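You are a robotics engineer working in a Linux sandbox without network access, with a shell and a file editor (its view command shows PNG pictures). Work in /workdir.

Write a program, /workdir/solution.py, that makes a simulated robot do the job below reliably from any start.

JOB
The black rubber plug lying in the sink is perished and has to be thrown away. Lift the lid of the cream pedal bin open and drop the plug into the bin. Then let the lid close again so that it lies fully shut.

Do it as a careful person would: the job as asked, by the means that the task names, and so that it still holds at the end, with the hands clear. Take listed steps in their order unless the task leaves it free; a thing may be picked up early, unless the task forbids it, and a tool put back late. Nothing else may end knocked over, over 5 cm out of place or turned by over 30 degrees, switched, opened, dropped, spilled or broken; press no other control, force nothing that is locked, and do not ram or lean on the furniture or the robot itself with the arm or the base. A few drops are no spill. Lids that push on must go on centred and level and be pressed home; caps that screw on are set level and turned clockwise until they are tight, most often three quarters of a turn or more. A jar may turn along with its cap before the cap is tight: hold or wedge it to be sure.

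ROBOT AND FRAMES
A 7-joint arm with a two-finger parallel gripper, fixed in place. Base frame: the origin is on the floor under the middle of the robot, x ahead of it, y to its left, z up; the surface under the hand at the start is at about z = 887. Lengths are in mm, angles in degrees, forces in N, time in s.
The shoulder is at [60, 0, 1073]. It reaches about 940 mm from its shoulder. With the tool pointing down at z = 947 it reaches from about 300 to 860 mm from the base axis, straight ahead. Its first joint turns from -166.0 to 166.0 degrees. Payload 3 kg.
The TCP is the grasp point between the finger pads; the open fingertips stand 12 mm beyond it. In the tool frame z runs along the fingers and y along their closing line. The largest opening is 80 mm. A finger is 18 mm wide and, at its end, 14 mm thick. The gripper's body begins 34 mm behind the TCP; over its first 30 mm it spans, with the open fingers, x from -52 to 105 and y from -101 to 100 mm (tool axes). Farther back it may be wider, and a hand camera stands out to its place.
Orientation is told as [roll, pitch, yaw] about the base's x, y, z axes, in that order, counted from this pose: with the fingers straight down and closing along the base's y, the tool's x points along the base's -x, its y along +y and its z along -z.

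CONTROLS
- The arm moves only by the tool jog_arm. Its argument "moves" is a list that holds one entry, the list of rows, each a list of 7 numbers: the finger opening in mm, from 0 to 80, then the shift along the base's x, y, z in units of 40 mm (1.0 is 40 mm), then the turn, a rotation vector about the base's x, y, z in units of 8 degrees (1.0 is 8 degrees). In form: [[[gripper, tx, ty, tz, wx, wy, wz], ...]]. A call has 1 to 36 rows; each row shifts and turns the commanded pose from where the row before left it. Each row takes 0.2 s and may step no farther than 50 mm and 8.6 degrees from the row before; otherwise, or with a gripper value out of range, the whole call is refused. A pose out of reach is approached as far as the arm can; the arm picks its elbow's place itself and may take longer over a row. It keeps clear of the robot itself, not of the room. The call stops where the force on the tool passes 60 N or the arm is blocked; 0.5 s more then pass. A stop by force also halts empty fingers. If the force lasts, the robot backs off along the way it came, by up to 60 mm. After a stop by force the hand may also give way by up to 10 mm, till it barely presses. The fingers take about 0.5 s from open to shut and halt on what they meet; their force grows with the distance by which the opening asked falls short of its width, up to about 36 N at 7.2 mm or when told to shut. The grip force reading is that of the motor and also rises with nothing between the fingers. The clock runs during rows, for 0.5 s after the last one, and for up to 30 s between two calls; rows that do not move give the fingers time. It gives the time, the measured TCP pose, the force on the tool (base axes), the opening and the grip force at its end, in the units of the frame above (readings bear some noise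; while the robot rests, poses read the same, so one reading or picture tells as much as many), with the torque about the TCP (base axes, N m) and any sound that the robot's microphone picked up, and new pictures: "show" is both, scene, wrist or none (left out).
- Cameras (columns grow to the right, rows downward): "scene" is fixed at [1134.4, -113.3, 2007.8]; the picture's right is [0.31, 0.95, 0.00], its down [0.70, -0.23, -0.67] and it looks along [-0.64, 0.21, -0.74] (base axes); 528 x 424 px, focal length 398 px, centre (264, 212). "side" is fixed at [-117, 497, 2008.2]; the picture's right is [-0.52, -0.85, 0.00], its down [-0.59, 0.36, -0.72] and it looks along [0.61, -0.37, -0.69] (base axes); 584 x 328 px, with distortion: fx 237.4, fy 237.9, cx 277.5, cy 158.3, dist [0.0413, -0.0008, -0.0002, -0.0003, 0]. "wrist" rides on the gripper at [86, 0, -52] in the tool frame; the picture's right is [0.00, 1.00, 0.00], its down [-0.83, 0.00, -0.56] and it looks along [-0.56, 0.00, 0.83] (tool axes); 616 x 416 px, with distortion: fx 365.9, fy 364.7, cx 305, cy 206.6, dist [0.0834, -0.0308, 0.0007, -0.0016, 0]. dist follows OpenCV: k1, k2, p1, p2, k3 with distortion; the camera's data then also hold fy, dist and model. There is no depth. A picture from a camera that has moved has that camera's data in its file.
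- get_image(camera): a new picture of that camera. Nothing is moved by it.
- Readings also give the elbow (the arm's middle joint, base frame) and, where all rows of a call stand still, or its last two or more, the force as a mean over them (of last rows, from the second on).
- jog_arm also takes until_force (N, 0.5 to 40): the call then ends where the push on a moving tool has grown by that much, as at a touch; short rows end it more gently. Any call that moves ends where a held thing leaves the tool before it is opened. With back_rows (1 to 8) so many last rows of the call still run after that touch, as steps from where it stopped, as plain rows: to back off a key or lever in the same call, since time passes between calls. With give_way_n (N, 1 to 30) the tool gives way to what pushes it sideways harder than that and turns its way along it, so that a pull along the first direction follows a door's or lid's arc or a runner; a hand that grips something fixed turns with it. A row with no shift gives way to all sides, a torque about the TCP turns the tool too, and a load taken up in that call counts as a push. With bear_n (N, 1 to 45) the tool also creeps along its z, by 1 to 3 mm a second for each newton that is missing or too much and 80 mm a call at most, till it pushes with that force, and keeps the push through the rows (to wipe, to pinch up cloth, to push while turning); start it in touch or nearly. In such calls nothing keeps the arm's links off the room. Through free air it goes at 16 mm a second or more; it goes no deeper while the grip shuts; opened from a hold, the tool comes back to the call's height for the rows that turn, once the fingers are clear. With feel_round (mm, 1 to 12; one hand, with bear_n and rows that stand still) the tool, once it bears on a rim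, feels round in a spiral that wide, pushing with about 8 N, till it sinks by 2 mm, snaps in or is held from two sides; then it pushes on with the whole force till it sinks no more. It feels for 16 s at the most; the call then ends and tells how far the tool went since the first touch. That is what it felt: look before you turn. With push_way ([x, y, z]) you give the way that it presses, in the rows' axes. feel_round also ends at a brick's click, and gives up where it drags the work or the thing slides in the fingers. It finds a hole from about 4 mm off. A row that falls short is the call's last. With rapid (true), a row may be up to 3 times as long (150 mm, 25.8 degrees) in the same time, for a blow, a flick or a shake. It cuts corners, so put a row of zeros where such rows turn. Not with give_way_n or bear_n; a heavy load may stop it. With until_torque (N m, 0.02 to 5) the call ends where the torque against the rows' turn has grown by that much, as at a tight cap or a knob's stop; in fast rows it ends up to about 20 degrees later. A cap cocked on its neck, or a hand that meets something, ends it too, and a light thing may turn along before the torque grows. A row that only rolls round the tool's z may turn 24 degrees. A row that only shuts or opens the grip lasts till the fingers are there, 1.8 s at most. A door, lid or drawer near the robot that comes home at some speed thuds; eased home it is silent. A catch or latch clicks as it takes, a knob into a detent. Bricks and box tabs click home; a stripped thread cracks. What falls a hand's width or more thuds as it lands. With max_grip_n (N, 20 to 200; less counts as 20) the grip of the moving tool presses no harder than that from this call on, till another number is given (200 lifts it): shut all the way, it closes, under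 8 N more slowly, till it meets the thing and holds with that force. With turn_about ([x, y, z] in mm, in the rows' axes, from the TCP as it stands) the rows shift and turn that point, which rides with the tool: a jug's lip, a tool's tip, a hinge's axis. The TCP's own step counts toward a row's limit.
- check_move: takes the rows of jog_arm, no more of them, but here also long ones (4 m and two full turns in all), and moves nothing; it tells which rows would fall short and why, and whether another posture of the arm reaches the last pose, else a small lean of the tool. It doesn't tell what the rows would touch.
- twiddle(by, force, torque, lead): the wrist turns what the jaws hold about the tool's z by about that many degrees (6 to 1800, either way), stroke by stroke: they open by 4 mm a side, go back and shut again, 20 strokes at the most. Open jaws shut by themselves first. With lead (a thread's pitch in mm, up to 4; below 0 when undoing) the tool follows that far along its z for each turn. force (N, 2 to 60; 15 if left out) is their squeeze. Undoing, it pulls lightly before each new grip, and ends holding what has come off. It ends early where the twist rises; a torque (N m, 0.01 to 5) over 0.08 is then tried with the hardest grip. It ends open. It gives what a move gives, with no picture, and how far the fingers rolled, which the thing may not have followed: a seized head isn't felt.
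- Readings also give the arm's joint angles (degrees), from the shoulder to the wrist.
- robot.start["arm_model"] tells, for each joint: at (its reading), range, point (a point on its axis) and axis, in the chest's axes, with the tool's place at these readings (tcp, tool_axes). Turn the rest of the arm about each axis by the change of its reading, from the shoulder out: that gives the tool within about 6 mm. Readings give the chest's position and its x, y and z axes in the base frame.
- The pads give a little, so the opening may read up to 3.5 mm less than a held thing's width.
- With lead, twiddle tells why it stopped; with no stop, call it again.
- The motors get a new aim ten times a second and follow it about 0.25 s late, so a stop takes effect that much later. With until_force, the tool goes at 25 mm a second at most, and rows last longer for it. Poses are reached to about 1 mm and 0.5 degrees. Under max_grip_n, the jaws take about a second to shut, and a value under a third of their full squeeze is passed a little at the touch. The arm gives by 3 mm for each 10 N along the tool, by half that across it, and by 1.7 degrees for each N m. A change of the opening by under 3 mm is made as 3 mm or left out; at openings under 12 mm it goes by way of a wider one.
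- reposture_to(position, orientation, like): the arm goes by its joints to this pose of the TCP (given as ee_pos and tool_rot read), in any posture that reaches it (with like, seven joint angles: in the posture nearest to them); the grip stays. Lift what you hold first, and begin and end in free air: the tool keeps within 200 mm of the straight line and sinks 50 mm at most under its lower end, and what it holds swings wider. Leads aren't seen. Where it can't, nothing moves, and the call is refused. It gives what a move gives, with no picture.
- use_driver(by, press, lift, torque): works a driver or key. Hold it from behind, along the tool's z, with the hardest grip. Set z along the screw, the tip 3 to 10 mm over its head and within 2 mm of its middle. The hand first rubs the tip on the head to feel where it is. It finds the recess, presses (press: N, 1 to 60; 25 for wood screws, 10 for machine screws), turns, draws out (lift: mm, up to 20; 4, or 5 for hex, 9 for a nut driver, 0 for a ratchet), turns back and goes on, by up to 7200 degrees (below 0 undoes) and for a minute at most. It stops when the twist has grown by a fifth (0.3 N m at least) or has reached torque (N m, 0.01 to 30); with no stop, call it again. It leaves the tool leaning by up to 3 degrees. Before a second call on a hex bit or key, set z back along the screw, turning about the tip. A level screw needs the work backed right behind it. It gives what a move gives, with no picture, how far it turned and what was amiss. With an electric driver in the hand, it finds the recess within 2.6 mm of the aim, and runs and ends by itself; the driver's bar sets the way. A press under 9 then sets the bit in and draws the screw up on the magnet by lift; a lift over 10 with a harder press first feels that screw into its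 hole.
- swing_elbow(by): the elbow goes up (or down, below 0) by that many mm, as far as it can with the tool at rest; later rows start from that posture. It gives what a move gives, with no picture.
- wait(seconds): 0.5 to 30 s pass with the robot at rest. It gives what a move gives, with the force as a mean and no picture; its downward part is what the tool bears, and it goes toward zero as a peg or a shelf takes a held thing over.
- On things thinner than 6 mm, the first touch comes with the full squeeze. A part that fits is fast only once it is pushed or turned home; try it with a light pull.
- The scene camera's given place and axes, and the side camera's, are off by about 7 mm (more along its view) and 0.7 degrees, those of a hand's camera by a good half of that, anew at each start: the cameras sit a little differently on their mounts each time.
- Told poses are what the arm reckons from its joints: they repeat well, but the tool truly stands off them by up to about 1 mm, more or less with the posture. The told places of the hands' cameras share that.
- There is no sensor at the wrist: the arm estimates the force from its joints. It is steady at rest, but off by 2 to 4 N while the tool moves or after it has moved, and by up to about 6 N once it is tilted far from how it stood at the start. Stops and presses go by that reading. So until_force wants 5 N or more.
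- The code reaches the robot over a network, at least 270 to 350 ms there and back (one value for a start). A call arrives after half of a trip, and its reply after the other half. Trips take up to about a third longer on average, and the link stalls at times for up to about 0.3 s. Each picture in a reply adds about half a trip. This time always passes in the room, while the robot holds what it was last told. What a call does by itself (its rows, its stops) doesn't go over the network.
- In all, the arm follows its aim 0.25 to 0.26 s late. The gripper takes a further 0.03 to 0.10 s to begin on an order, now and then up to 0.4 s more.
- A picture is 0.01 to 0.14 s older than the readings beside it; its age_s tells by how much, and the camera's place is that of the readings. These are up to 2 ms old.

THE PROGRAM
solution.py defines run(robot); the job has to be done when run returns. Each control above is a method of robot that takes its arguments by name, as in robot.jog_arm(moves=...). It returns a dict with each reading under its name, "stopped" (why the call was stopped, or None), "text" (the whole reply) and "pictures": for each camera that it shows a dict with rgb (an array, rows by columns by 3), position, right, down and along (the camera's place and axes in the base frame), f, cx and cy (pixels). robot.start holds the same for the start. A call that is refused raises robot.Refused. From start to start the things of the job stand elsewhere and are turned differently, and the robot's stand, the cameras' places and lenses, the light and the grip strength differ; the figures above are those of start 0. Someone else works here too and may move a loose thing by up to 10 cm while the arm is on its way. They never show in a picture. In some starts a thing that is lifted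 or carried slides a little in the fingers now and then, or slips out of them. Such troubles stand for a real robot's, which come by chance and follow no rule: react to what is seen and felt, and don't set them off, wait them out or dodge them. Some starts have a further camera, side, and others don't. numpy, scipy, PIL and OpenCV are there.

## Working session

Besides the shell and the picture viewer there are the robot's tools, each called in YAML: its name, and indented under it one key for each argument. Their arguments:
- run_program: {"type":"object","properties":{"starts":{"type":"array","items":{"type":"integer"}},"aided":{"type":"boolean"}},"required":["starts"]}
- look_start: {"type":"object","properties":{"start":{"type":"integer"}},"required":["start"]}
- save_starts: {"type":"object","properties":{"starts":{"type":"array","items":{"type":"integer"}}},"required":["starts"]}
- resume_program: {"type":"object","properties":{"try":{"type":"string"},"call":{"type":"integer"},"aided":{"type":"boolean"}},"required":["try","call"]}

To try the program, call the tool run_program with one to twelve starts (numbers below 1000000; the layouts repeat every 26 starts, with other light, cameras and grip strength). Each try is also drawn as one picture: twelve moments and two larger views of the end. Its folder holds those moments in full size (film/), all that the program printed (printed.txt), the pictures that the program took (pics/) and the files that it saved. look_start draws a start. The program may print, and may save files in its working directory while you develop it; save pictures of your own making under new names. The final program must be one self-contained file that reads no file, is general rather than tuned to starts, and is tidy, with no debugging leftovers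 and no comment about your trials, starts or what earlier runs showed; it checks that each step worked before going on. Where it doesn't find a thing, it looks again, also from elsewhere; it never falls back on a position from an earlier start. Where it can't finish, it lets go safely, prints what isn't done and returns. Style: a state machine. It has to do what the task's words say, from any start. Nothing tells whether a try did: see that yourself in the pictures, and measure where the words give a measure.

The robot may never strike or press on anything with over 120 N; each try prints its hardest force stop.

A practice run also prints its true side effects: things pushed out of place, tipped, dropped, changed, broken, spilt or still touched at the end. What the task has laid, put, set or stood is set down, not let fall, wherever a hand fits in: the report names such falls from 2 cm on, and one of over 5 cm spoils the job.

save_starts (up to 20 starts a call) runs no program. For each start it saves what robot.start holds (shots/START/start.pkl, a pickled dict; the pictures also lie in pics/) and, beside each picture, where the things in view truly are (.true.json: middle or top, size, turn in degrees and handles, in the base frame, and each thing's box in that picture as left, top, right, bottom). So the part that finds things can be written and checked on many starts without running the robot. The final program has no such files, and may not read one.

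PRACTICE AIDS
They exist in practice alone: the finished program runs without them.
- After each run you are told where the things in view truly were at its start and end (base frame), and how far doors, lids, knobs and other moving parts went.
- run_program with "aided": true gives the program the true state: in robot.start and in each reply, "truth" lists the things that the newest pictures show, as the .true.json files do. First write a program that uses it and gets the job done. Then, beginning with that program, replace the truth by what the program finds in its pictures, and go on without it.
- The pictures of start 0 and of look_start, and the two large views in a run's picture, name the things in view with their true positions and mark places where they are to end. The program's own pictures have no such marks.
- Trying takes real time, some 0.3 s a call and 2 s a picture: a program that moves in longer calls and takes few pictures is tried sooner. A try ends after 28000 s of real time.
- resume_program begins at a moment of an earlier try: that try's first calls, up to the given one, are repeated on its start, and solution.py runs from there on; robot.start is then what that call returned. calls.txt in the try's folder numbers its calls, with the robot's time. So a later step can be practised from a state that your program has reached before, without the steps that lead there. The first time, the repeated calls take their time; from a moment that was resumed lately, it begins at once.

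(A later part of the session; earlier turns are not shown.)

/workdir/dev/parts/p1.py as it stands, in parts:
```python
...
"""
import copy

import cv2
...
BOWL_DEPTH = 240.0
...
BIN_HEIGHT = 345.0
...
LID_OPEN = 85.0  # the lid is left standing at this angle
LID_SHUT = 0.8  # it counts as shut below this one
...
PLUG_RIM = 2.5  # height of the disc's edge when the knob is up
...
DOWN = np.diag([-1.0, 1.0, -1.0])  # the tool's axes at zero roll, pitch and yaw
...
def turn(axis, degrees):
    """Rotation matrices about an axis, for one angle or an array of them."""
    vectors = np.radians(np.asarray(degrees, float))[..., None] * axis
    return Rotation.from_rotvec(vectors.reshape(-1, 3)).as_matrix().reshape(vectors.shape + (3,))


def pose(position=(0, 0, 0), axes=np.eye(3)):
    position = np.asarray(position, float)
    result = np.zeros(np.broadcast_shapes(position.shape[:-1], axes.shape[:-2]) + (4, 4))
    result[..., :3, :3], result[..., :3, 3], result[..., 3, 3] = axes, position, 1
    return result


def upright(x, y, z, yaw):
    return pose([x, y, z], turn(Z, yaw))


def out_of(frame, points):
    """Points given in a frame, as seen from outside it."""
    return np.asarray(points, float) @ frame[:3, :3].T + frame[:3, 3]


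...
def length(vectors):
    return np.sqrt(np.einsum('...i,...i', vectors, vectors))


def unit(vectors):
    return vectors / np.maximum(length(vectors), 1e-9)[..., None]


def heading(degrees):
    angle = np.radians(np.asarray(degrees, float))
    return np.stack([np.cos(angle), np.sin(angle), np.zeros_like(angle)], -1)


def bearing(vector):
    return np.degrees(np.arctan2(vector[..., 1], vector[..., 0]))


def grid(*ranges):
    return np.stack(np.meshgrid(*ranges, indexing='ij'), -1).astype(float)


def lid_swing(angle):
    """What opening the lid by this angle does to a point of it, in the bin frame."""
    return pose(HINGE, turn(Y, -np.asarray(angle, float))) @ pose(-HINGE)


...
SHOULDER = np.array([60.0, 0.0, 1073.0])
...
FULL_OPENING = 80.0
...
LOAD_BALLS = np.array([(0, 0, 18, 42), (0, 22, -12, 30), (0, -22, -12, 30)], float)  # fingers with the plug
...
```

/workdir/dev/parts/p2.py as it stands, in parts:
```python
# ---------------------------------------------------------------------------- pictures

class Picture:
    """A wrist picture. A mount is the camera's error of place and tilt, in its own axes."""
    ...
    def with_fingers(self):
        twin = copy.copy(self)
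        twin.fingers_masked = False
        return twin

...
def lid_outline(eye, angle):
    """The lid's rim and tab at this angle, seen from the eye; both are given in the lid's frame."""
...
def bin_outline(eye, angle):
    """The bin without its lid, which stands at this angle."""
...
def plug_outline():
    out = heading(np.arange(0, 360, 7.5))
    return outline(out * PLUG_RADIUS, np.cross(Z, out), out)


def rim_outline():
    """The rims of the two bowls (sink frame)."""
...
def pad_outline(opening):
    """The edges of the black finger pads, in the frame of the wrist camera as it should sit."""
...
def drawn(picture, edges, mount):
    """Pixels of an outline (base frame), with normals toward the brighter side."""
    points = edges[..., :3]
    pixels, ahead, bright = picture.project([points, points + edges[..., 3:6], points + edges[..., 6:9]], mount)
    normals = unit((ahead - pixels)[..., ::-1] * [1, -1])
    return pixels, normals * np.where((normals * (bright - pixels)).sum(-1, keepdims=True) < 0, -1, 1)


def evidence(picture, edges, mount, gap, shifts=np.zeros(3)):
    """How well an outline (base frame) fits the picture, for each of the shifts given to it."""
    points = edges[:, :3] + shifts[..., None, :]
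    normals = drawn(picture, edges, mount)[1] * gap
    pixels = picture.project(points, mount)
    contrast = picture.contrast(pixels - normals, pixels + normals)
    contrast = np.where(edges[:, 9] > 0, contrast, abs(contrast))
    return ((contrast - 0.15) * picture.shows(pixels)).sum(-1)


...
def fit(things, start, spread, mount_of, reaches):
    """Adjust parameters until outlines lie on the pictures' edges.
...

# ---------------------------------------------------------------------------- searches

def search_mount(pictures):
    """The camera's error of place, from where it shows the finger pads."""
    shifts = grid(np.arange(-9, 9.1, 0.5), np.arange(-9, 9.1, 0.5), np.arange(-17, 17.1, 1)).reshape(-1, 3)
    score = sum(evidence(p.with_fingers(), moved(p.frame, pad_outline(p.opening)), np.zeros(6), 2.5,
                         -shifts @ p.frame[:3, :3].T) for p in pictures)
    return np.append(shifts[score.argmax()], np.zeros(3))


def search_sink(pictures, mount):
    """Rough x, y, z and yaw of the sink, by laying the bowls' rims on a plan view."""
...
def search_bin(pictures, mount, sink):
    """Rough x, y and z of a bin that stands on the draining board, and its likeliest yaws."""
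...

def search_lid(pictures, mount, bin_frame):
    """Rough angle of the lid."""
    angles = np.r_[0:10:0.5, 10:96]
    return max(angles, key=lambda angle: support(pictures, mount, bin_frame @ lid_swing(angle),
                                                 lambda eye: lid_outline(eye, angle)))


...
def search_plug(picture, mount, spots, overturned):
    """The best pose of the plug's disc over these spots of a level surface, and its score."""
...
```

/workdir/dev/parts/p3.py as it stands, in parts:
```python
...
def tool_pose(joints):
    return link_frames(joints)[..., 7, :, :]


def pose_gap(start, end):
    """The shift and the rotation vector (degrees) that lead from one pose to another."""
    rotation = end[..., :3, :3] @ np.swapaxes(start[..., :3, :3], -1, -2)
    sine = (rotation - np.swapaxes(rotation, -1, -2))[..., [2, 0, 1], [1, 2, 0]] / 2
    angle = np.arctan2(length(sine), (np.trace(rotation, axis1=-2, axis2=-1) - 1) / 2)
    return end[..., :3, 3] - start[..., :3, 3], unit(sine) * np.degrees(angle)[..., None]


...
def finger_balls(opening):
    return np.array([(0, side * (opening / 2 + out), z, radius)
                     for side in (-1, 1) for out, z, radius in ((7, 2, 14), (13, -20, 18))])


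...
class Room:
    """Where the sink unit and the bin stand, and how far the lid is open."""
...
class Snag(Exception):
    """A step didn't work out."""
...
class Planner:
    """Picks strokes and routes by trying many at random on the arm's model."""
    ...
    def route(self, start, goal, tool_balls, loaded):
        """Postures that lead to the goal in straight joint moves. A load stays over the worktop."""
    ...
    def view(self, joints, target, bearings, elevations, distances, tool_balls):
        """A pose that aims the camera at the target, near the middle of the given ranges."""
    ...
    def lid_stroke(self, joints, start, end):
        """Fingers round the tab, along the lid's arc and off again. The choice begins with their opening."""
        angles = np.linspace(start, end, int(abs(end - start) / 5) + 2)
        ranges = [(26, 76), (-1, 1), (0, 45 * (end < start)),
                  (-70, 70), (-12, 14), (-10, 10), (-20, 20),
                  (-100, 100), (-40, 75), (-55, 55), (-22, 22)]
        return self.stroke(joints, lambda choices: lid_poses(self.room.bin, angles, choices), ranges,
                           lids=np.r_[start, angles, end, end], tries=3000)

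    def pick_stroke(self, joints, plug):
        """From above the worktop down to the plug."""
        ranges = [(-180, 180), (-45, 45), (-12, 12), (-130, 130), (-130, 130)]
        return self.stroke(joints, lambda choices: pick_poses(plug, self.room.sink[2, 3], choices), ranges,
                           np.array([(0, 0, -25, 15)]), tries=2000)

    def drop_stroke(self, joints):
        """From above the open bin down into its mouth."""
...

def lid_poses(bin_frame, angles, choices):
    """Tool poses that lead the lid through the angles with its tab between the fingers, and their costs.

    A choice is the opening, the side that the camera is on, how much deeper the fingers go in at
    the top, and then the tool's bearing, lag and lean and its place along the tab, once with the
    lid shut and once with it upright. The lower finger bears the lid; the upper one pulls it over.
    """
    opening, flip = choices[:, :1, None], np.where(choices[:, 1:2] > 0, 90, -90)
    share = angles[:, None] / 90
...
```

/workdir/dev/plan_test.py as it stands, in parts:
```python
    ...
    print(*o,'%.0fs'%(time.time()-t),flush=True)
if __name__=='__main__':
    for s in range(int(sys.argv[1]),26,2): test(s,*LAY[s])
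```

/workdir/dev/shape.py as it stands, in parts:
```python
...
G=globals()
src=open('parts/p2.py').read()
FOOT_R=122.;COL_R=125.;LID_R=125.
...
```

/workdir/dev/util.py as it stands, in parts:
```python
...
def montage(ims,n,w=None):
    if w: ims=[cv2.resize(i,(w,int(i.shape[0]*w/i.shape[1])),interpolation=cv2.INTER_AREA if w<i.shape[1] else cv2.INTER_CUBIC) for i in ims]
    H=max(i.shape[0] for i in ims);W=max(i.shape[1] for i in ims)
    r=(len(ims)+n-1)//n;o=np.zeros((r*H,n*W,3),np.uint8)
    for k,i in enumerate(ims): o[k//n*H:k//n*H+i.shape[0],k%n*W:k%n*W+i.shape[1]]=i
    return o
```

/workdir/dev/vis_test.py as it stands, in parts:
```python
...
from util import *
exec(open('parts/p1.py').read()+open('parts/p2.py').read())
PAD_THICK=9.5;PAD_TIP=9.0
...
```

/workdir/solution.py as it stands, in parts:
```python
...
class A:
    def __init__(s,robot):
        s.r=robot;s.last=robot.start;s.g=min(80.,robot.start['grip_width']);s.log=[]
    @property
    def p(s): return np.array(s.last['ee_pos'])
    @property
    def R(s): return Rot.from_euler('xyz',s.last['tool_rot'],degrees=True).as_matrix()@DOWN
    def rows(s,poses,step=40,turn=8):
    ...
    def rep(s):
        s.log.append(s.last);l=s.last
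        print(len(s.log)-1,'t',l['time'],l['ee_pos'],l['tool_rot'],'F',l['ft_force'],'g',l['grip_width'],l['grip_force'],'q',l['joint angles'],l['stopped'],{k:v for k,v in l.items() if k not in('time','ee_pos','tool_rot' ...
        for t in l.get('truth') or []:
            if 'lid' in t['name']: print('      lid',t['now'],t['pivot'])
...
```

View /workdir/dev/a.jpg

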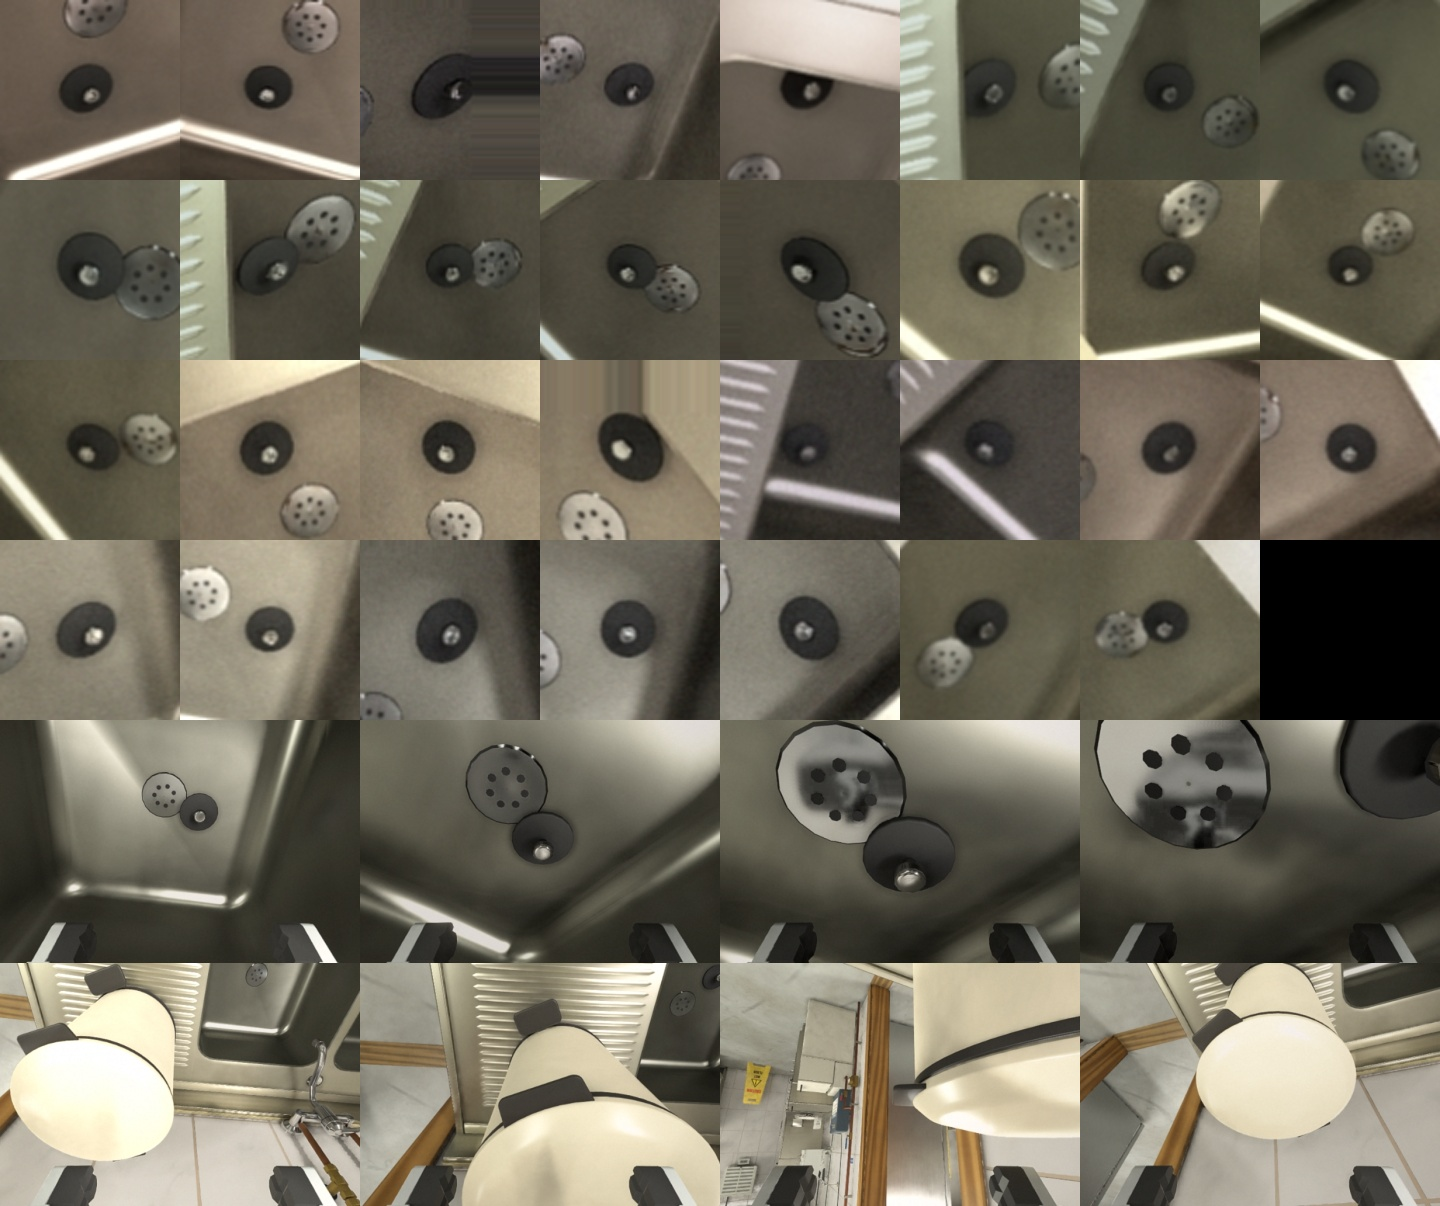

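```bash
cd /workdir/dev && cat > parts/p4.py <<'E'


# ---------------------------------------------------------------------------- the arm

class Arm:
    """The robot's controls and its newest readings. A move that is stopped raises Snag."""

    ROWS = 36

    def __init__(self, robot):
        self.robot, self.opening = robot, FULL_OPENING
        self.read(robot.start)

    def read(self, reply):
        self.pose = pose(reply['ee_pos'], Rotation.from_euler('xyz', reply['tool_rot'], degrees=True).as_matrix() @ DOWN)
        self.joints, self.width = np.array(reply['joint angles'], float), reply['grip_width']

    def call(self, control, **arguments):
        reply = control(**arguments)
        self.read(reply)
        if reply['stopped']:
            raise Snag(f"the arm stopped: {reply['stopped']}")

    def picture(self):
        return Picture(self.robot.get_image(camera='wrist')['pictures']['wrist'], self.width)

    def grip(self, opening):
        self.opening = float(opening)
        self.call(self.robot.jog_arm, moves=[[[self.opening, 0, 0, 0, 0, 0, 0]] * 3], show='none')

    def follow(self, poses, step=40.0, **options):
        """Move the tool straight from pose to pose, by the given step a row at most."""
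        way = [self.pose]
        for goal in poses:
            start = way[-1]
            shift, spin = pose_gap(start, goal)
            shares = np.linspace(0, 1, int(max(length(shift) / step, length(spin) / 7)) + 2)[1:]
            way += list(pose(start[:3, 3] + shares[:, None] * shift, turn(spin, shares) @ start[:3, :3]))
        for first in range(1, len(way), self.ROWS):
            part = np.array([self.pose, *way[first:first + self.ROWS]])
            shift, spin = pose_gap(part[:-1], part[1:])
            rows = np.column_stack([np.full(len(shift), self.opening), shift / 40, spin / 8])
            self.call(self.robot.jog_arm, moves=[rows.tolist()], show='none', **options)
            shift, spin = pose_gap(self.pose, part[-1])
            if length(shift) > 6 or length(spin) > 3:
                raise Snag('the arm fell short')

    def repose(self, joints):
        """A short straight move of the joints."""
        goal = tool_pose(joints)
        try:
            self.call(self.robot.reposture_to, position=goal[:3, 3].tolist(), like=joints.tolist(),
                      orientation=Rotation.from_matrix(goal[:3, :3] @ DOWN).as_euler('xyz', degrees=True).tolist())
        except self.robot.Refused:
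            self.follow(tool_pose(np.linspace(self.joints, joints, 7)[1:]))


# ---------------------------------------------------------------------------- the job

class State(enum.Enum):
    SURVEY = enum.auto()
    FIND_BIN = enum.auto()
    OPEN_LID = enum.auto()
    FIND_PLUG = enum.auto()
    PICK_PLUG = enum.auto()
    DROP_PLUG = enum.auto()
    SHUT_LID = enum.auto()
    WITHDRAW = enum.auto()
    END = enum.auto()


class Job:
    """Each state is a method that gives the next state, or raises Snag."""

    def __init__(self, robot):
        self.arm = Arm(robot)
        self.overview = [Picture(robot.start['pictures']['wrist'], self.arm.width)]
        self.mount = self.room = self.planner = self.home = self.plug = None
        self.loaded = self.binned = False

    def run(self):
        steps = {  # what a state does, where a snag leads, and how often it may be entered
            State.SURVEY: (self.survey, State.SURVEY, 2),
            State.FIND_BIN: (self.find_bin, State.FIND_BIN, 12),
            State.OPEN_LID: (self.open_lid, State.FIND_BIN, 4),
            State.FIND_PLUG: (self.find_plug, State.FIND_PLUG, 8),
            State.PICK_PLUG: (self.pick_plug, State.FIND_PLUG, 8),
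            State.DROP_PLUG: (self.drop_plug, State.FIND_BIN, 6),
            State.SHUT_LID: (self.shut_lid, State.FIND_BIN, 4),
            State.WITHDRAW: (self.withdraw, State.WITHDRAW, 2),
        }
        state, entries = State.SURVEY, collections.Counter()
        while state is not State.END:
            action, fallback, limit = steps[state]
            entries[state] += 1
            if entries[state] > limit:
                print('giving up')
                break
            try:
                state = action()
            except (Snag, self.arm.robot.Refused) as snag:
                print(f'{state.name}: {snag}')
                state = fallback

    def next_step(self):
        if self.binned:
            return State.WITHDRAW if self.room.lid < LID_SHUT else State.SHUT_LID
        if self.room.lid < LID_OPEN - 12:
            return State.OPEN_LID
        return State.DROP_PLUG if self.loaded else State.FIND_PLUG

    # ------------------------------------------------------------------------ moving

    def tool_balls(self):
        return LOAD_BALLS if self.loaded else finger_balls(self.arm.opening)

    def check_load(self):
        if self.loaded and self.arm.width < 3:
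            self.loaded = False
            raise Snag('the plug has slipped out of the fingers')

    def travel(self, goal):
        for posture in self.planner.route(self.arm.joints, goal, self.tool_balls(), self.loaded):
            start = self.arm.joints
            for joints in np.linspace(start, posture, int(abs(posture - start).max() / 35) + 2)[1:]:
                self.arm.repose(joints)
                self.check_load()

    def look(self, target, bearings, elevations, distances):
        self.travel(self.planner.view(self.arm.joints, target, bearings, elevations, distances, self.tool_balls()).joints)
        return self.arm.picture()

    # ------------------------------------------------------------------------ seeing

    def fit_bin(self, pictures, frame, lid, reaches):
        """The bin's frame and lid angle near the given ones, and the share of their outlines that is seen."""
        def bin_frame(values):
            return upright(*values[:4])

        def lid_frame(values):
            return bin_frame(values) @ lid_swing(values[4])

        things = ([(p, bin_frame, lambda eye: bin_outline(eye, lid)) for p in pictures]
                  + [(p, lid_frame, lambda eye: lid_outline(eye, lid)) for p in pictures])
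        values, counts = fit(things, [*frame[:3, 3], bearing(frame[:3, 0]), lid], [4, 4, 2, 2, 2],
                             lambda _: self.mount, reaches)
        seen, expected = counts.sum(0)
        return bin_frame(values), values[4], seen / max(expected, 30)

    def check_bin(self, lid):
        """Measure the bin again from where the hand is."""
        pictures = [self.arm.picture()]
        lid = search_lid(pictures, self.mount, self.room.bin, np.arange(max(lid - 8, 0), lid + 10, 0.5))
        frame, lid, share = self.fit_bin(pictures, self.room.bin, lid, (16, 8, 4))
        if share < 0.4:
            raise Snag("the bin or its lid isn't where it was expected")
        self.room.bin, self.room.lid = frame, lid

    def spot_plug(self, picture, spots, least=0.45):
        score, plug = search_plug(picture, self.mount, spots, False)
        if score < least:
            score, plug = search_plug(picture, self.mount, spots, True)
        if score < least:
            return None
        axes = plug[:3, :3]
        place = fit([(picture, lambda place: pose(place, axes), lambda _: plug_outline())], plug[:3, 3], [4, 4, 1],
                    lambda _: self.mount, (6, 3))[0]
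        return pose(place, axes)

    # ------------------------------------------------------------------------ states

    def survey(self):
        arm = self.arm
        here = bearing(arm.pose[:3, 3] - SHOULDER)
        arm.follow([pose(Z * 40) @ arm.pose, overview_pose(here)])
        for stop in np.array([57, 19, -19, -57]) * (1 if here > 0 else -1):
            arm.follow(overview_pose(np.linspace(here, stop, int(abs(stop - here) / 6.5) + 2)[1:]))
            self.overview.append(arm.picture())
            here = stop
        pictures, rim = self.overview, rim_outline()
        mount = search_mount(pictures)
        things = ([(p, lambda values: upright(*values[6:10]), lambda _: rim) for p in pictures]
                  + [(p.with_fingers(), lambda _, p=p: p.frame, lambda _, p=p: pad_outline(p.opening)) for p in pictures])
        spread = [3, 3, 4, 0.3, 0.3, 0.3, 20, 20, 15, 3]
        values, counts = fit(things, [*mount, *search_sink(pictures, mount)], spread, lambda values: values[:6], (12, 6, 3))
        seen, expected = counts[:len(pictures)].sum(0)
        if seen < max(0.35 * expected, 40):
            raise Snag('no sink is seen')
        self.mount, self.home, sink = values[:6], arm.joints, upright(*values[6:])
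        self.room = Room(sink, *self.locate_bin(pictures, sink))
        self.planner = Planner(self.room)
        return State.FIND_BIN

    def locate_bin(self, pictures, sink):
        place, yaws = search_bin(pictures, self.mount, sink)
        frames = [upright(*place, yaw) for yaw in yaws] + ([self.room.bin] if self.room else [])
        fits = [self.fit_bin(pictures, frame, search_lid(pictures, self.mount, frame, np.arange(0, 96.0)), (6, 3))
                for frame in frames]
        frame, lid, share = max(fits, key=lambda found: found[2])
        if share < 0.4:
            raise Snag('no bin is seen standing by the sink')
        return frame, lid

    def find_bin(self):
        room = self.room
        front = bearing(room.bin[:3, 0])
        toward = bearing(heading(front) * 0.7 + unit((SHOULDER - room.bin[:3, 3]) * [1, 1, 0]))
        target = out_of(room.bin, Z * (BIN_HEIGHT - 60 + 1.4 * room.lid))
        pictures = [self.look(target, toward + np.array([-80, 80]), (15, 55), (330, 520))]
        room.bin, room.lid = self.locate_bin(pictures, room.sink)
        return self.next_step()

    def lead_lid(self, end):
        arm, room = self.arm, self.room
        stroke = self.planner.lid_stroke(arm.joints, room.lid, end)
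        arm.grip(stroke.choice[0])
        self.travel(stroke.joints)
        self.check_bin(room.lid)
        poses = lid_poses(room.bin, lid_angles(room.lid, end), stroke.choice[None])[0][0]
        try:
            arm.follow(poses[:2], 10, until_force=12)
            arm.follow(poses[2:-4], 15)
            arm.follow(poses[-4:-2], 5)
            arm.follow(poses[-2:], 10)
        except Snag:
            passed = length(poses[:-2, :3, 3] - arm.pose[:3, 3]).argmin()
            arm.follow(poses[max(passed - 1, 0)::-1], 15)
            raise
        room.lid = end
        self.check_bin(end)

    def open_lid(self):
        self.lead_lid(LID_OPEN)
        return self.next_step()

    def floor_spots(self):
        return out_of(self.room.sink, grid(np.arange(-190, 191, 3), np.arange(-165, 166, 3), [-BOWL_DEPTH]).reshape(-1, 3))

    def find_plug(self):
        self.arm.grip(50)
        for side in self.planner.random.uniform(0, 360) + np.array([0, 180]):
            picture = self.look(out_of(self.room.sink, -Z * BOWL_DEPTH), (-180, 180), (70, 90), (400, 560))
            self.plug = self.spot_plug(picture, self.floor_spots())
            if self.plug is not None:
                return State.PICK_PLUG
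        raise Snag('no plug is seen')

    def pick_plug(self):
        arm = self.arm
        stroke = self.planner.pick_stroke(arm.joints, self.plug)
        self.travel(stroke.joints)
        poses, planned = stroke.poses, self.plug
        try:
            for part, options in ((slice(0, 5), {}), (slice(5, 8), {}), (slice(7, 9), dict(until_force=10))):
                arm.follow(poses[part], 25, **options)
                plug = self.spot_plug(arm.picture(), self.floor_spots() + Z * (self.plug[2, 3] - PLUG_RIM - self.room.sink[2, 3] + BOWL_DEPTH), 0.3)
                if plug is None or length(plug[:3, 3] - planned[:3, 3]) > 15:
                    raise Snag("the plug isn't where it was")
                self.plug = plug
                poses = pose(plug[:3, 3] - planned[:3, 3]) @ stroke.poses
            arm.grip(0)
            self.loaded = arm.width > 3
        finally:
            arm.follow([p for p in poses[-2::-1] if p[2, 3] > arm.pose[2, 3] + 5], 20)
        if not self.loaded:
            raise Snag('the fingers closed on nothing')
        self.check_load()
        return State.DROP_PLUG

    def drop_plug(self):
        arm = self.arm
        stroke = self.planner.drop_stroke(arm.joints)
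        self.travel(stroke.joints)
        self.check_bin(self.room.lid)
        arm.follow(stroke.poses[1:], 20)
        arm.picture()
        arm.grip(60)
        self.loaded, self.binned = False, True
        arm.picture()
        arm.follow(stroke.poses[1::-1])
        return State.FIND_BIN

    def shut_lid(self):
        self.lead_lid(0)
        return self.next_step()

    def withdraw(self):
        self.travel(self.home)
        return State.END


def overview_pose(bearings):
    """High up and near the robot, above anything on the worktop, with the camera looking outward."""
    return pose(SHOULDER, turn(Z, bearings)) @ pose([270, 0, 427], turn(Y, 3) @ DOWN)


def run(robot):
    Job(robot).run()
E
python - <<'E'
s=open('parts/p1.py').read()
s=s.replace("import copy\n","import collections\nimport copy\nimport enum\n")
open('parts/p1.py','w').write(s)
s=open('parts/p2.py').read()
s=s.replace('''def search_lid(pictures, mount, bin_frame):
    """Rough angle of the lid."""
    angles = np.r_[0:10:0.5, 10:96]
''','''def search_lid(pictures, mount, bin_frame, angles):
    """The one of these angles that fits the lid best."""
''')
s=s.replace('''def evidence(picture, edges, mount, gap, shifts=np.zeros(3)):
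    """How well an outline (base frame) fits the picture, for each of the shifts given to it."""
    points = edges[:, :3] + shifts[..., None, :]
    normals = drawn(picture, edges, mount)[1] * gap
''','''def evidence(picture, edges, mount, leeway, shifts=np.zeros(3)):
    """How well an outline (base frame) fits the picture within the leeway, for each of the shifts given to it."""
    points = edges[:, :3] + shifts[..., None, :]
    gaps = np.maximum(leeway * picture.focal[0] / length(edges[:, :3] - picture.frame[:3, 3]), 2.5)
    normals = drawn(picture, edges, mount)[1] * gaps[:, None]
''').replace("np.zeros(6), 2.5,","np.zeros(6), 0,")
open('parts/p2.py','w').write(s)
s=open('parts/p3.py').read()
s=s.replace("angles = np.linspace(start, end, int(abs(end - start) / 5) + 2)","angles = lid_angles(start, end)")
s=s.replace("def lid_poses(",'''def lid_angles(start, end):
    return np.linspace(start, end, int(abs(end - start) / 5) + 3)


def lid_poses(''')
open('parts/p3.py','w').write(s)
E
cat > tail.py <<'E'


# ---- development logging
import pickle, time
np.set_printoptions(precision=1, suppress=True, linewidth=200)
class Spy:
    def __init__(s, r):
        s.r = r; s.start = r.start; s.Refused = r.Refused; s.log = [('start', {}, dict(r.start), '')]; s.T = {}; s.where = ''; s.t = 0; s.out = open('notes.txt', 'w')
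        s.see(r.start)
    def see(s, l):
        for t in l.get('truth') or []: s.T[t['name']] = t
        s.t = l.get('time', s.t)
    def say(s, *a): print(len(s.log) - 1, 't%.0f' % s.t, *a, file=s.out, flush=True)
    def __getattr__(s, n):
        f = getattr(s.r, n)
        def g(**k):
            try: l = f(**k)
            except s.Refused as e:
                s.log.append((n, k, str(e), s.where)); s.say('REFUSED', n, str(e)[:200]); raise
            s.log.append((n, k, dict(l), s.where)); s.see(l)
            x = {a: b for a, b in l.items() if a not in ('time','ee_pos','tool_rot','ft_force','ft_torque','grip_width','grip_force','joint angles','stopped','text','pictures','truth','elbow','chest position','chest axes','mean force') and not a.startswith('joints allow')}
            if x or l.get('stopped'): s.say('EXTRA', n, x, l.get('stopped'))
            if n == 'reposture_to' and abs(np.array(l['joint angles']) - k['like']).max() > 6: s.say('POSTURE', np.array(k['like']), l['joint angles'])
            return l
        return g
def run(robot):
    spy = Spy(robot); job = Job(spy)
    def wrap(o, n, after=None):
        f = getattr(o, n)
        def g(*a, **k):
            if not after: spy.where = n; spy.say('==', n)
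            try: r = f(*a, **k)
            except Snag as e:
                if not after: spy.say('SNAG', e)
                raise
            if after: after(r, a)
            return r
        setattr(o, n, g)
    for st in State:
        if hasattr(job, st.name.lower()): wrap(job, st.name.lower())
    def bin_(r, a):
        T = spy.T.get('pedal bin'); L = spy.T.get('pedal bin lid')
        v = np.r_[r[0][:3, 3], bearing(r[0][:3, 0])]
        if T: v = v - [*T['centre'][:2], T['foot_top_z'][0], T['yaw'] - 90]; v[3] = (v[3] + 180) % 360 - 180
        spy.say('  bin', v, 'lid %.1f' % r[1], L and L['now'], 'share %.2f' % r[2])
    def plug_(r, a):
        T = spy.T.get('sink plug')
        spy.say('  plug', None if r is None else (r[:3, 3] - ([*T['centre'][:2], T['foot_top_z'][0] + PLUG_RIM] if T else 0), 'up %.2f' % r[2, 2]), 'score %.2f' % last[0])
    last = [0]
    sp = search_plug
    def sp2(*a):
        r = sp(*a); last[0] = r[0]; return r
    globals()['search_plug'] = sp2
    wrap(job, 'fit_bin', bin_); wrap(job, 'spot_plug', plug_)
    wrap(job.arm, 'grip', lambda r, a: spy.say('  grip %.0f' % a[0], job.arm.width))
    wrap(Planner, 'lid_stroke', lambda r, a: spy.say('  stroke', np.round(r.choice), np.round(r.joints)))
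    try: job.run()
    finally:
        spy.say('end; mount', job.mount, 'cpu %.0f' % time.process_time())
        pickle.dump(dict(log=spy.log, mount=job.mount, sink=job.room and job.room.sink), open('log.pkl', 'wb'))
E
cat > mk.sh <<'E'
#!/bin/sh
cd /workdir/dev
cat parts/p1.py parts/p2.py parts/p3.py parts/p4.py $1 > ../solution.py && python -c "import ast;ast.parse(open('../solution.py').read())"
E
chmod +x mk.sh; ./mk.sh tail.py
```

```text
(no output)
```

run_program:
  starts: [0,19]
  aided: true

```text
start 0: the program ran to its end; ended at 254 s after 123 calls; force stops 0; side effects: none; picture: runs/009_start0/film.png
truly, at the start (base frame, mm): pedal bin lid middle [669.0, 101.0, 1250.0], turned to -0.0 degrees (shut 0.0, open 94.0); sink plug middle [467.0, 497.0, 661.0], turned 59.0 degrees; pedal bin middle [668.0, 100.0, 1059.0], turned 178.0 degrees
truly, at the end (base frame, mm): pedal bin lid middle [664.0, -24.0, 1362.0], turned to 83.3 degrees (shut 0.0, open 94.0); sink plug middle [467.0, 497.0, 661.0], turned 59.0 degrees; pedal bin middle [668.0, 100.0, 1059.0], turned 178.0 degrees; mixer spout middle [429.0, 709.0, 954.0], turned to 19.0 degrees (shut -45.0, open 45.0); mixer head middle [485.0, 802.0, 1057.0], turned to -60.0 degrees (shut -60.0, open 60.0); mixer lever middle [471.0, 807.0, 1083.0], turned to -0.0 degrees (shut 0.0, open 28.0); pedal middle [674.0, 250.0, 926.0], turned to -0.0 degrees (shut 0.0, open 6.0)
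truly, parts that move: pedal bin lid turns from 0 (shut) to 94 (open) degrees: -0 at the start, -0 to 85.7 on the way, 83.3 at the end; pedal turns from 0 (shut) to 6 (open) degrees: -0 at the start, -0 to -0 on the way, -0 at the end; extractor switch turns from -10 (shut) to 10 (open) degrees: -10 at the start, -10 to -10 on the way, -10 at the end; mixer spout turns from -45 (shut) to 45 (open) degrees: 19 at the start, 19 to 19 on the way, 19 at the end; mixer head turns from -60 (shut) to 60 (open) degrees: -60 at the start, -60 to -60 on the way, -60 at the end; mixer lever turns from 0 (shut) to 28 (open) degrees: -0 at the start, -0 to -0 on the way, -0 at the end
OPEN_LID: the bin or its lid isn't where it was expected
PICK_PLUG: the plug isn't where it was
PICK_PLUG: the plug isn't where it was
PICK_PLUG: the plug isn't where it was
PICK_PLUG: the plug isn't where it was
PICK_PLUG: the plug isn't where it was
PICK_PLUG: the plug isn't where it was
PICK_PLUG: the plug isn't where it was
PICK_PLUG: the plug isn't where it was
giving up

start 19: the program ran to its end; ended at 227 s after 113 calls; force stops 0; side effects: none; picture: runs/009_start19/film.png
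truly, at the start (base frame, mm): pedal bin lid middle [542.0, -414.0, 1257.0], turned to -0.0 degrees (shut 0.0, open 94.0); sink plug middle [730.0, 24.0, 668.0], turned 164.0 degrees; pedal bin middle [543.0, -414.0, 1066.0], turned -106.0 degrees
truly, at the end (base frame, mm): pedal bin lid middle [667.0, -451.0, 1370.0], turned to 85.7 degrees (shut 0.0, open 94.0); sink plug middle [730.0, 24.0, 668.0], turned 164.0 degrees; pedal bin middle [543.0, -414.0, 1066.0], turned -106.0 degrees; mixer spout middle [934.0, -20.0, 961.0], turned to 19.0 degrees (shut -45.0, open 45.0); mixer head middle [1036.0, -58.0, 1065.0], turned to -60.0 degrees (shut -60.0, open 60.0); mixer lever middle [1038.0, -44.0, 1090.0], turned to -0.0 degrees (shut 0.0, open 28.0)
truly, parts that move: pedal bin lid turns from 0 (shut) to 94 (open) degrees: -0 at the start, -0 to 85.7 on the way, 85.7 at the end; extractor switch turns from -10 (shut) to 10 (open) degrees: -10 at the start, -10 to -10 on the way, -10 at the end; pedal turns from 0 (shut) to 6 (open) degrees: -0 at the start, -0 to -0 on the way, -0 at the end; water heat dial turns from 0 (shut) to 210 (open) degrees: 70 at the start, 70 to 70 on the way, 70 at the end; water heater switch turns from -10 (shut) to 10 (open) degrees: 10 at the start, 10 to 10 on the way, 10 at the end; mixer spout turns from -45 (shut) to 45 (open) degrees: 19 at the start, 19 to 19 on the way, 19 at the end; mixer head turns from -60 (shut) to 60 (open) degrees: -60 at the start, -60 to -60 on the way, -60 at the end; mixer lever turns from 0 (shut) to 28 (open) degrees: -0 at the start, -0 to -0 on the way, -0 at the end
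PICK_PLUG: the plug isn't where it was
PICK_PLUG: the plug isn't where it was
PICK_PLUG: the plug isn't where it was
PICK_PLUG: the plug isn't where it was
PICK_PLUG: the plug isn't where it was
PICK_PLUG: the plug isn't where it was
PICK_PLUG: the plug isn't where it was
PICK_PLUG: the plug isn't where it was
giving up
```

```bash
cd /workdir/dev && head -32 ../runs/009_start0/notes.txt; tail -1 ../runs/009_start0/notes.txt; head -28 ../runs/009_start19/notes.txt; tail -1 ../runs/009_start19/notes.txt
cat > pics.py <<'E'
import sys
from util import *
def load(r): return pickle.load(open(glob.glob(f'/workdir/runs/{r}/log.pkl')[0],'rb'))
if __name__=='__main__':
    ims=[]
    for a in sys.argv[1:]:
        r,*rg=a.split(':');lo,hi=(int(rg[0]),int(rg[1])) if rg else (0,9999)
        for i,(n,k,l,w) in enumerate(load(r)['log']):
            if lo<=i<=hi and isinstance(l,dict) and 'wrist' in l.get('pictures',{}):
                im=l['pictures']['wrist']['rgb'][:,:,::-1].copy();cv2.putText(im,f'{r[9:]} {i} {w}',(5,25),0,.9,(0,255,255),2);ims.append(im)
    n=2 if len(ims)<=4 else 3 if len(ims)<=9 else 4 if len(ims)<=20 else 5
    cv2.imwrite('a.jpg',montage(ims,n,min(616,1440//n)))
E
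python pics.py 009_start0:10:45 009_start19:10:42
```

```text
0 t0 == survey
3 t5 EXTRA get_image {'taken': ''} None
5 t8 EXTRA get_image {'taken': ''} None
7 t11 EXTRA get_image {'taken': ''} None
9 t13 EXTRA get_image {'taken': ''} None
9 t13   bin [ 2.  -0.7  0.4 -0.4] lid -0.1 -0.0 share 0.96
9 t13   bin [  2.2  -0.6   0.2 156.5] lid -0.2 -0.0 share 0.75
9 t13 == find_bin
11 t22 POSTURE [ 29.1  -4.4  22.8  84.2 -45.6 114.3  11.2] [21.1, -4.6, 30.1, 84.1, -45.0, 114.1, 10.8]
12 t22 EXTRA get_image {'taken': ''} None
12 t22   bin [ 2.2  0.5 -1.  -0.8] lid -0.0 -0.0 share 0.91
12 t22   bin [  2.6  -0.5  -1.7 158.2] lid -0.2 -0.0 share 0.69
12 t22   bin [ 2.   0.5 -0.8 -0.8] lid -0.0 -0.0 share 0.91
12 t22 == open_lid
12 t22   stroke [46.  0.  0. 27.  1.  3. -1. 33. 14.  0.  4.] [ 53.  30. -11.  77. -78. 107.  14.]
13 t28   grip 46 46.0
16 t32 EXTRA get_image {'taken': ''} None
16 t32   bin [ 2.2  0.3 -2.2  0.5] lid 8.5 -0.0 share 0.42
21 t49 EXTRA get_image {'taken': ''} None
21 t49   bin [10.8  5.7 -1.2  4.5] lid 83.9 -0.0 share 0.38
21 t49 SNAG the bin or its lid isn't where it was expected
21 t49 == find_bin
23 t51 EXTRA get_image {'taken': ''} None
23 t51   bin [ 1.3 -0.3 -0.1 -0.7] lid -0.2 -0.0 share 0.82
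23 t51   bin [  1.4  -0.4  -0.1 158.3] lid -0.4 -0.0 share 0.66
23 t51   bin [ 1.2 -0.3  0.1 -0.7] lid -0.2 -0.0 share 0.82
23 t51 == open_lid
23 t51   stroke [38.  1.  0. 25.  1. -6.  3. 32. 14. -6. 12.] [ 40.  31.   8.  78. -90. 116.  24.]
24 t58   grip 38 38.1
28 t62 EXTRA get_image {'taken': ''} None
28 t62   bin [ 5.  -1.1 -2.9  1.1] lid 0.5 -0.0 share 0.76
33 t78 EXTRA get_image {'taken': ''} None
123 t253 end; mount [-1.2  0.   7.   0.2  0.1 -0.1] cpu 38
0 t0 == survey
3 t5 EXTRA get_image {'taken': ''} None
5 t8 EXTRA get_image {'taken': ''} None
7 t10 EXTRA get_image {'taken': ''} None
9 t13 EXTRA get_image {'taken': ''} None
9 t13   bin [-4.3  0.1  1.6 -0.6] lid 0.0 -0.0 share 0.90
9 t13   bin [  -4.    -0.3    1.2 -179. ] lid -0.5 -0.0 share 0.73
9 t13 == find_bin
12 t22 EXTRA get_image {'taken': ''} None
12 t22   bin [-2.1 -0.7 -0.6 -0.5] lid -0.0 -0.0 share 0.93
12 t22   bin [-2.3 -0.6 -0.5 50. ] lid -0.1 -0.0 share 0.54
12 t22   bin [-2.4 -0.5 -0.  -0.6] lid -0.1 -0.0 share 0.91
12 t22 == open_lid
12 t22   stroke [ 37.  -1.   0.  14.   2.  -4.   3. -21.  45.  18. -20.] [-51. -28. -18. 145.  98.  65. -29.]
13 t29   grip 37 36.9
19 t37 EXTRA get_image {'taken': ''} None
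19 t37   bin [-0.  -0.2 -2.  -0.3] lid 0.3 -0.0 share 0.95
24 t53 EXTRA get_image {'taken': ''} None
24 t53   bin [-2.7  1.7 -1.3 -0.5] lid 85.8 85.7 share 0.96
24 t53 == find_plug
25 t55   grip 50 49.9
28 t59 EXTRA get_image {'taken': ''} None
28 t59   plug (array([-2.3, -0.1, -2.4]), 'up 1.00') score 0.82
28 t59 == pick_plug
31 t66 EXTRA get_image {'taken': ''} None
31 t66   plug (array([-1.5, -0.8,  0.4]), 'up 1.00') score 0.96
33 t69 EXTRA get_image {'taken': ''} None
33 t69   plug (array([-1.1, -0.8,  2.5]), 'up 1.00') score 0.38
113 t226 end; mount [-2.1 -4.4  0.6  0.3 -0.2 -0.1] cpu 34
```

View /workdir/dev/a.jpg

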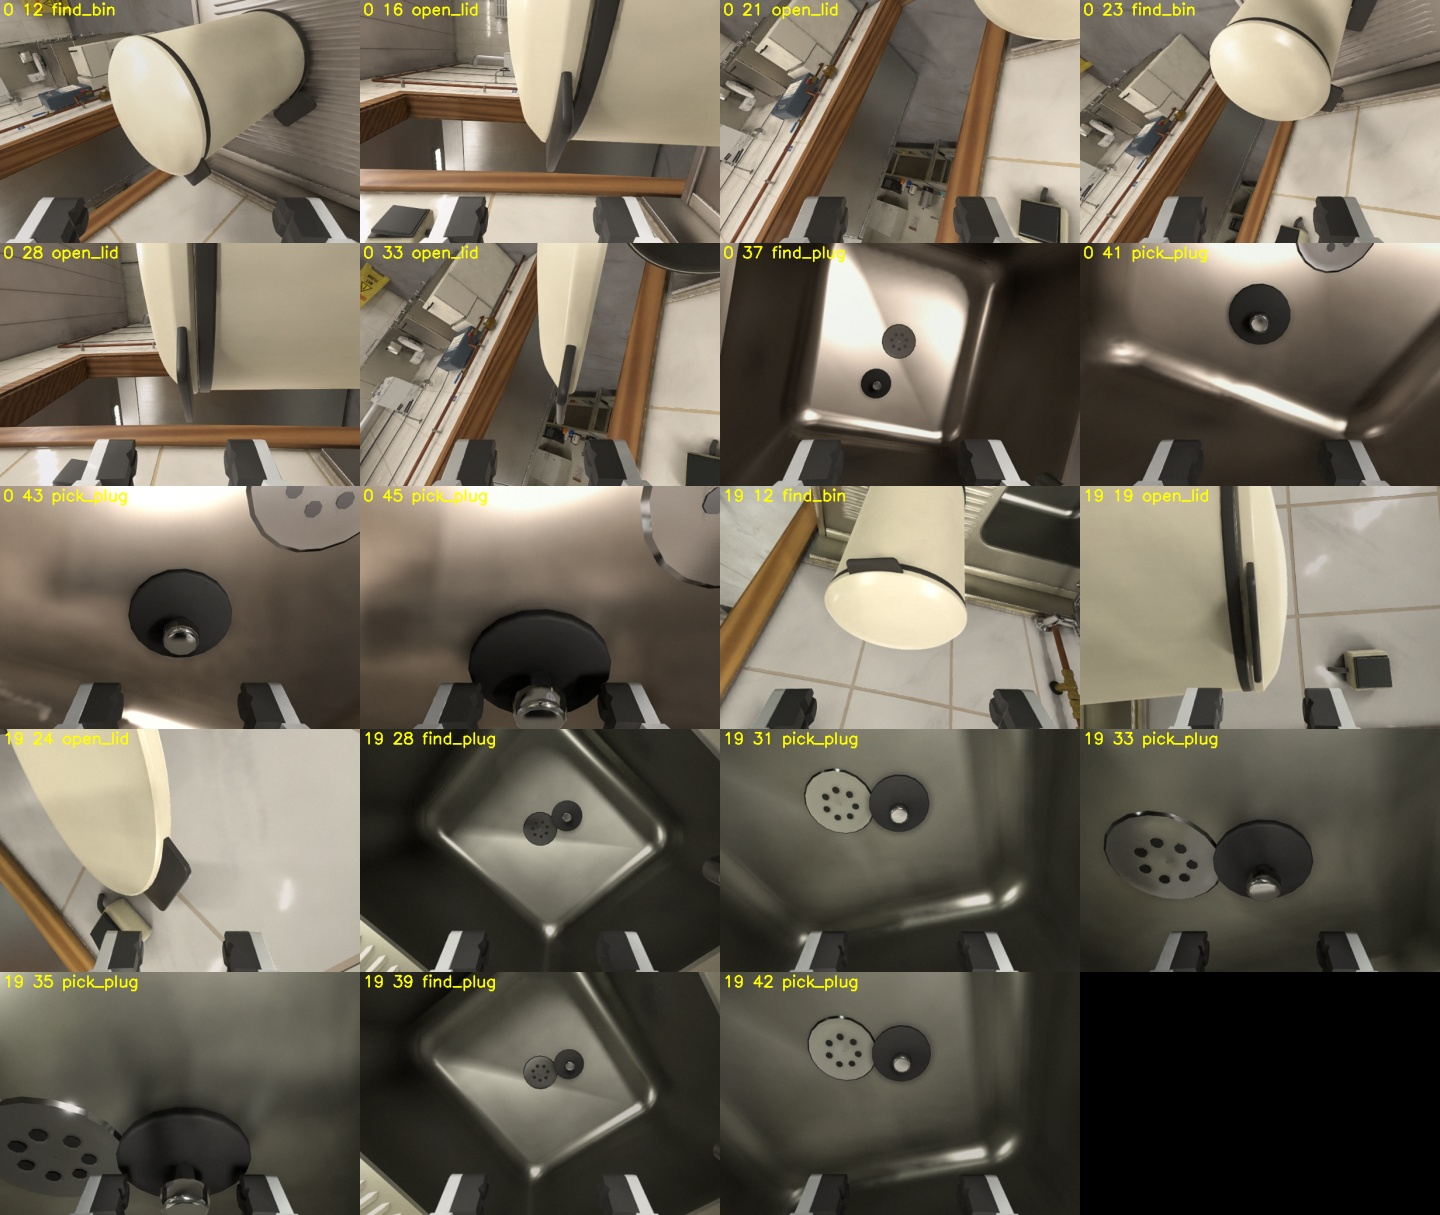

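```bash
cd /workdir/dev && python - <<'E'
s=open('parts/p4.py').read()
s=s.replace('''        seen, expected = counts.sum(0)
        return bin_frame(values), values[4], seen / max(expected, 30)
''','''        return bin_frame(values), values[4], min(share_seen(counts), share_seen(counts[len(pictures):]))
''')
s=s.replace('''        lid = search_lid(pictures, self.mount, self.room.bin, np.arange(max(lid - 8, 0), lid + 10, 0.5))
        frame, lid, share = self.fit_bin(pictures, self.room.bin, lid, (16, 8, 4))
        if share < 0.4:
''','''        angles = [lid, search_lid(pictures, self.mount, self.room.bin, np.arange(max(lid - 8, 0), lid + 10, 0.5))]
        frame, lid, share = max((self.fit_bin(pictures, self.room.bin, angle, (16, 8, 4)) for angle in angles),
                                key=lambda found: found[2])
        if share < 0.4:
''')
s=s.replace('''        if score < least:
            return None
        axes = plug[:3, :3]
        place = fit([(picture, lambda place: pose(place, axes), lambda _: plug_outline())], plug[:3, 3], [4, 4, 1],
                    lambda _: self.mount, (6, 3))[0]
        return pose(place, axes)
''','''        return self.fit_plug(picture, plug, (6, 3))[0] if score > least else None

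    def fit_plug(self, picture, plug, reaches):
        def frame(place):
            return pose(place, plug[:3, :3])

        place, counts = fit([(picture, frame, lambda _: plug_outline())], plug[:3, 3], [4, 4, 2], lambda _: self.mount, reaches)
        return frame(place), share_seen(counts)
''')
a=s.index("                plug = self.spot_plug(arm.picture(), self.floor_spots() + Z");b=s.index("                    raise Snag(\"the plug isn't where")
s=s[:a]+'''                plug, share = self.fit_plug(arm.picture(), self.plug, (14, 7, 3))
                if share < 0.5 or length(plug[:3, 3] - planned[:3, 3]) > 15:
'''+s[b:]
open('parts/p4.py','w').write(s)
s=open('parts/p2.py').read()
s=s.replace('''

# ---------------------------------------------------------------------------- searches''','''

def share_seen(counts):
    seen, expected = counts.sum(0)
    return seen / max(expected, 20)


# ---------------------------------------------------------------------------- searches''')
open('parts/p2.py','w').write(s)
s=open('tail.py').read()
s=s.replace("'mean force')","'mean force','taken')").replace("wrap(job, 'spot_plug', plug_)","wrap(job, 'fit_plug', plug_)")
s=s.replace("""None if r is None else (r[:3, 3] - ([*T['centre'][:2], T['foot_top_z'][0] + PLUG_RIM] if T else 0), 'up %.2f' % r[2, 2]), 'score""","""r[0][:3, 3] - ([*T['centre'][:2], T['foot_top_z'][0] + PLUG_RIM] if T else 0), 'up %.2f share %.2f' % (r[0][2, 2], r[1]), 'score""")
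open('tail.py','w').write(s)
E
./mk.sh tail.py
```

```text
(no output)
```

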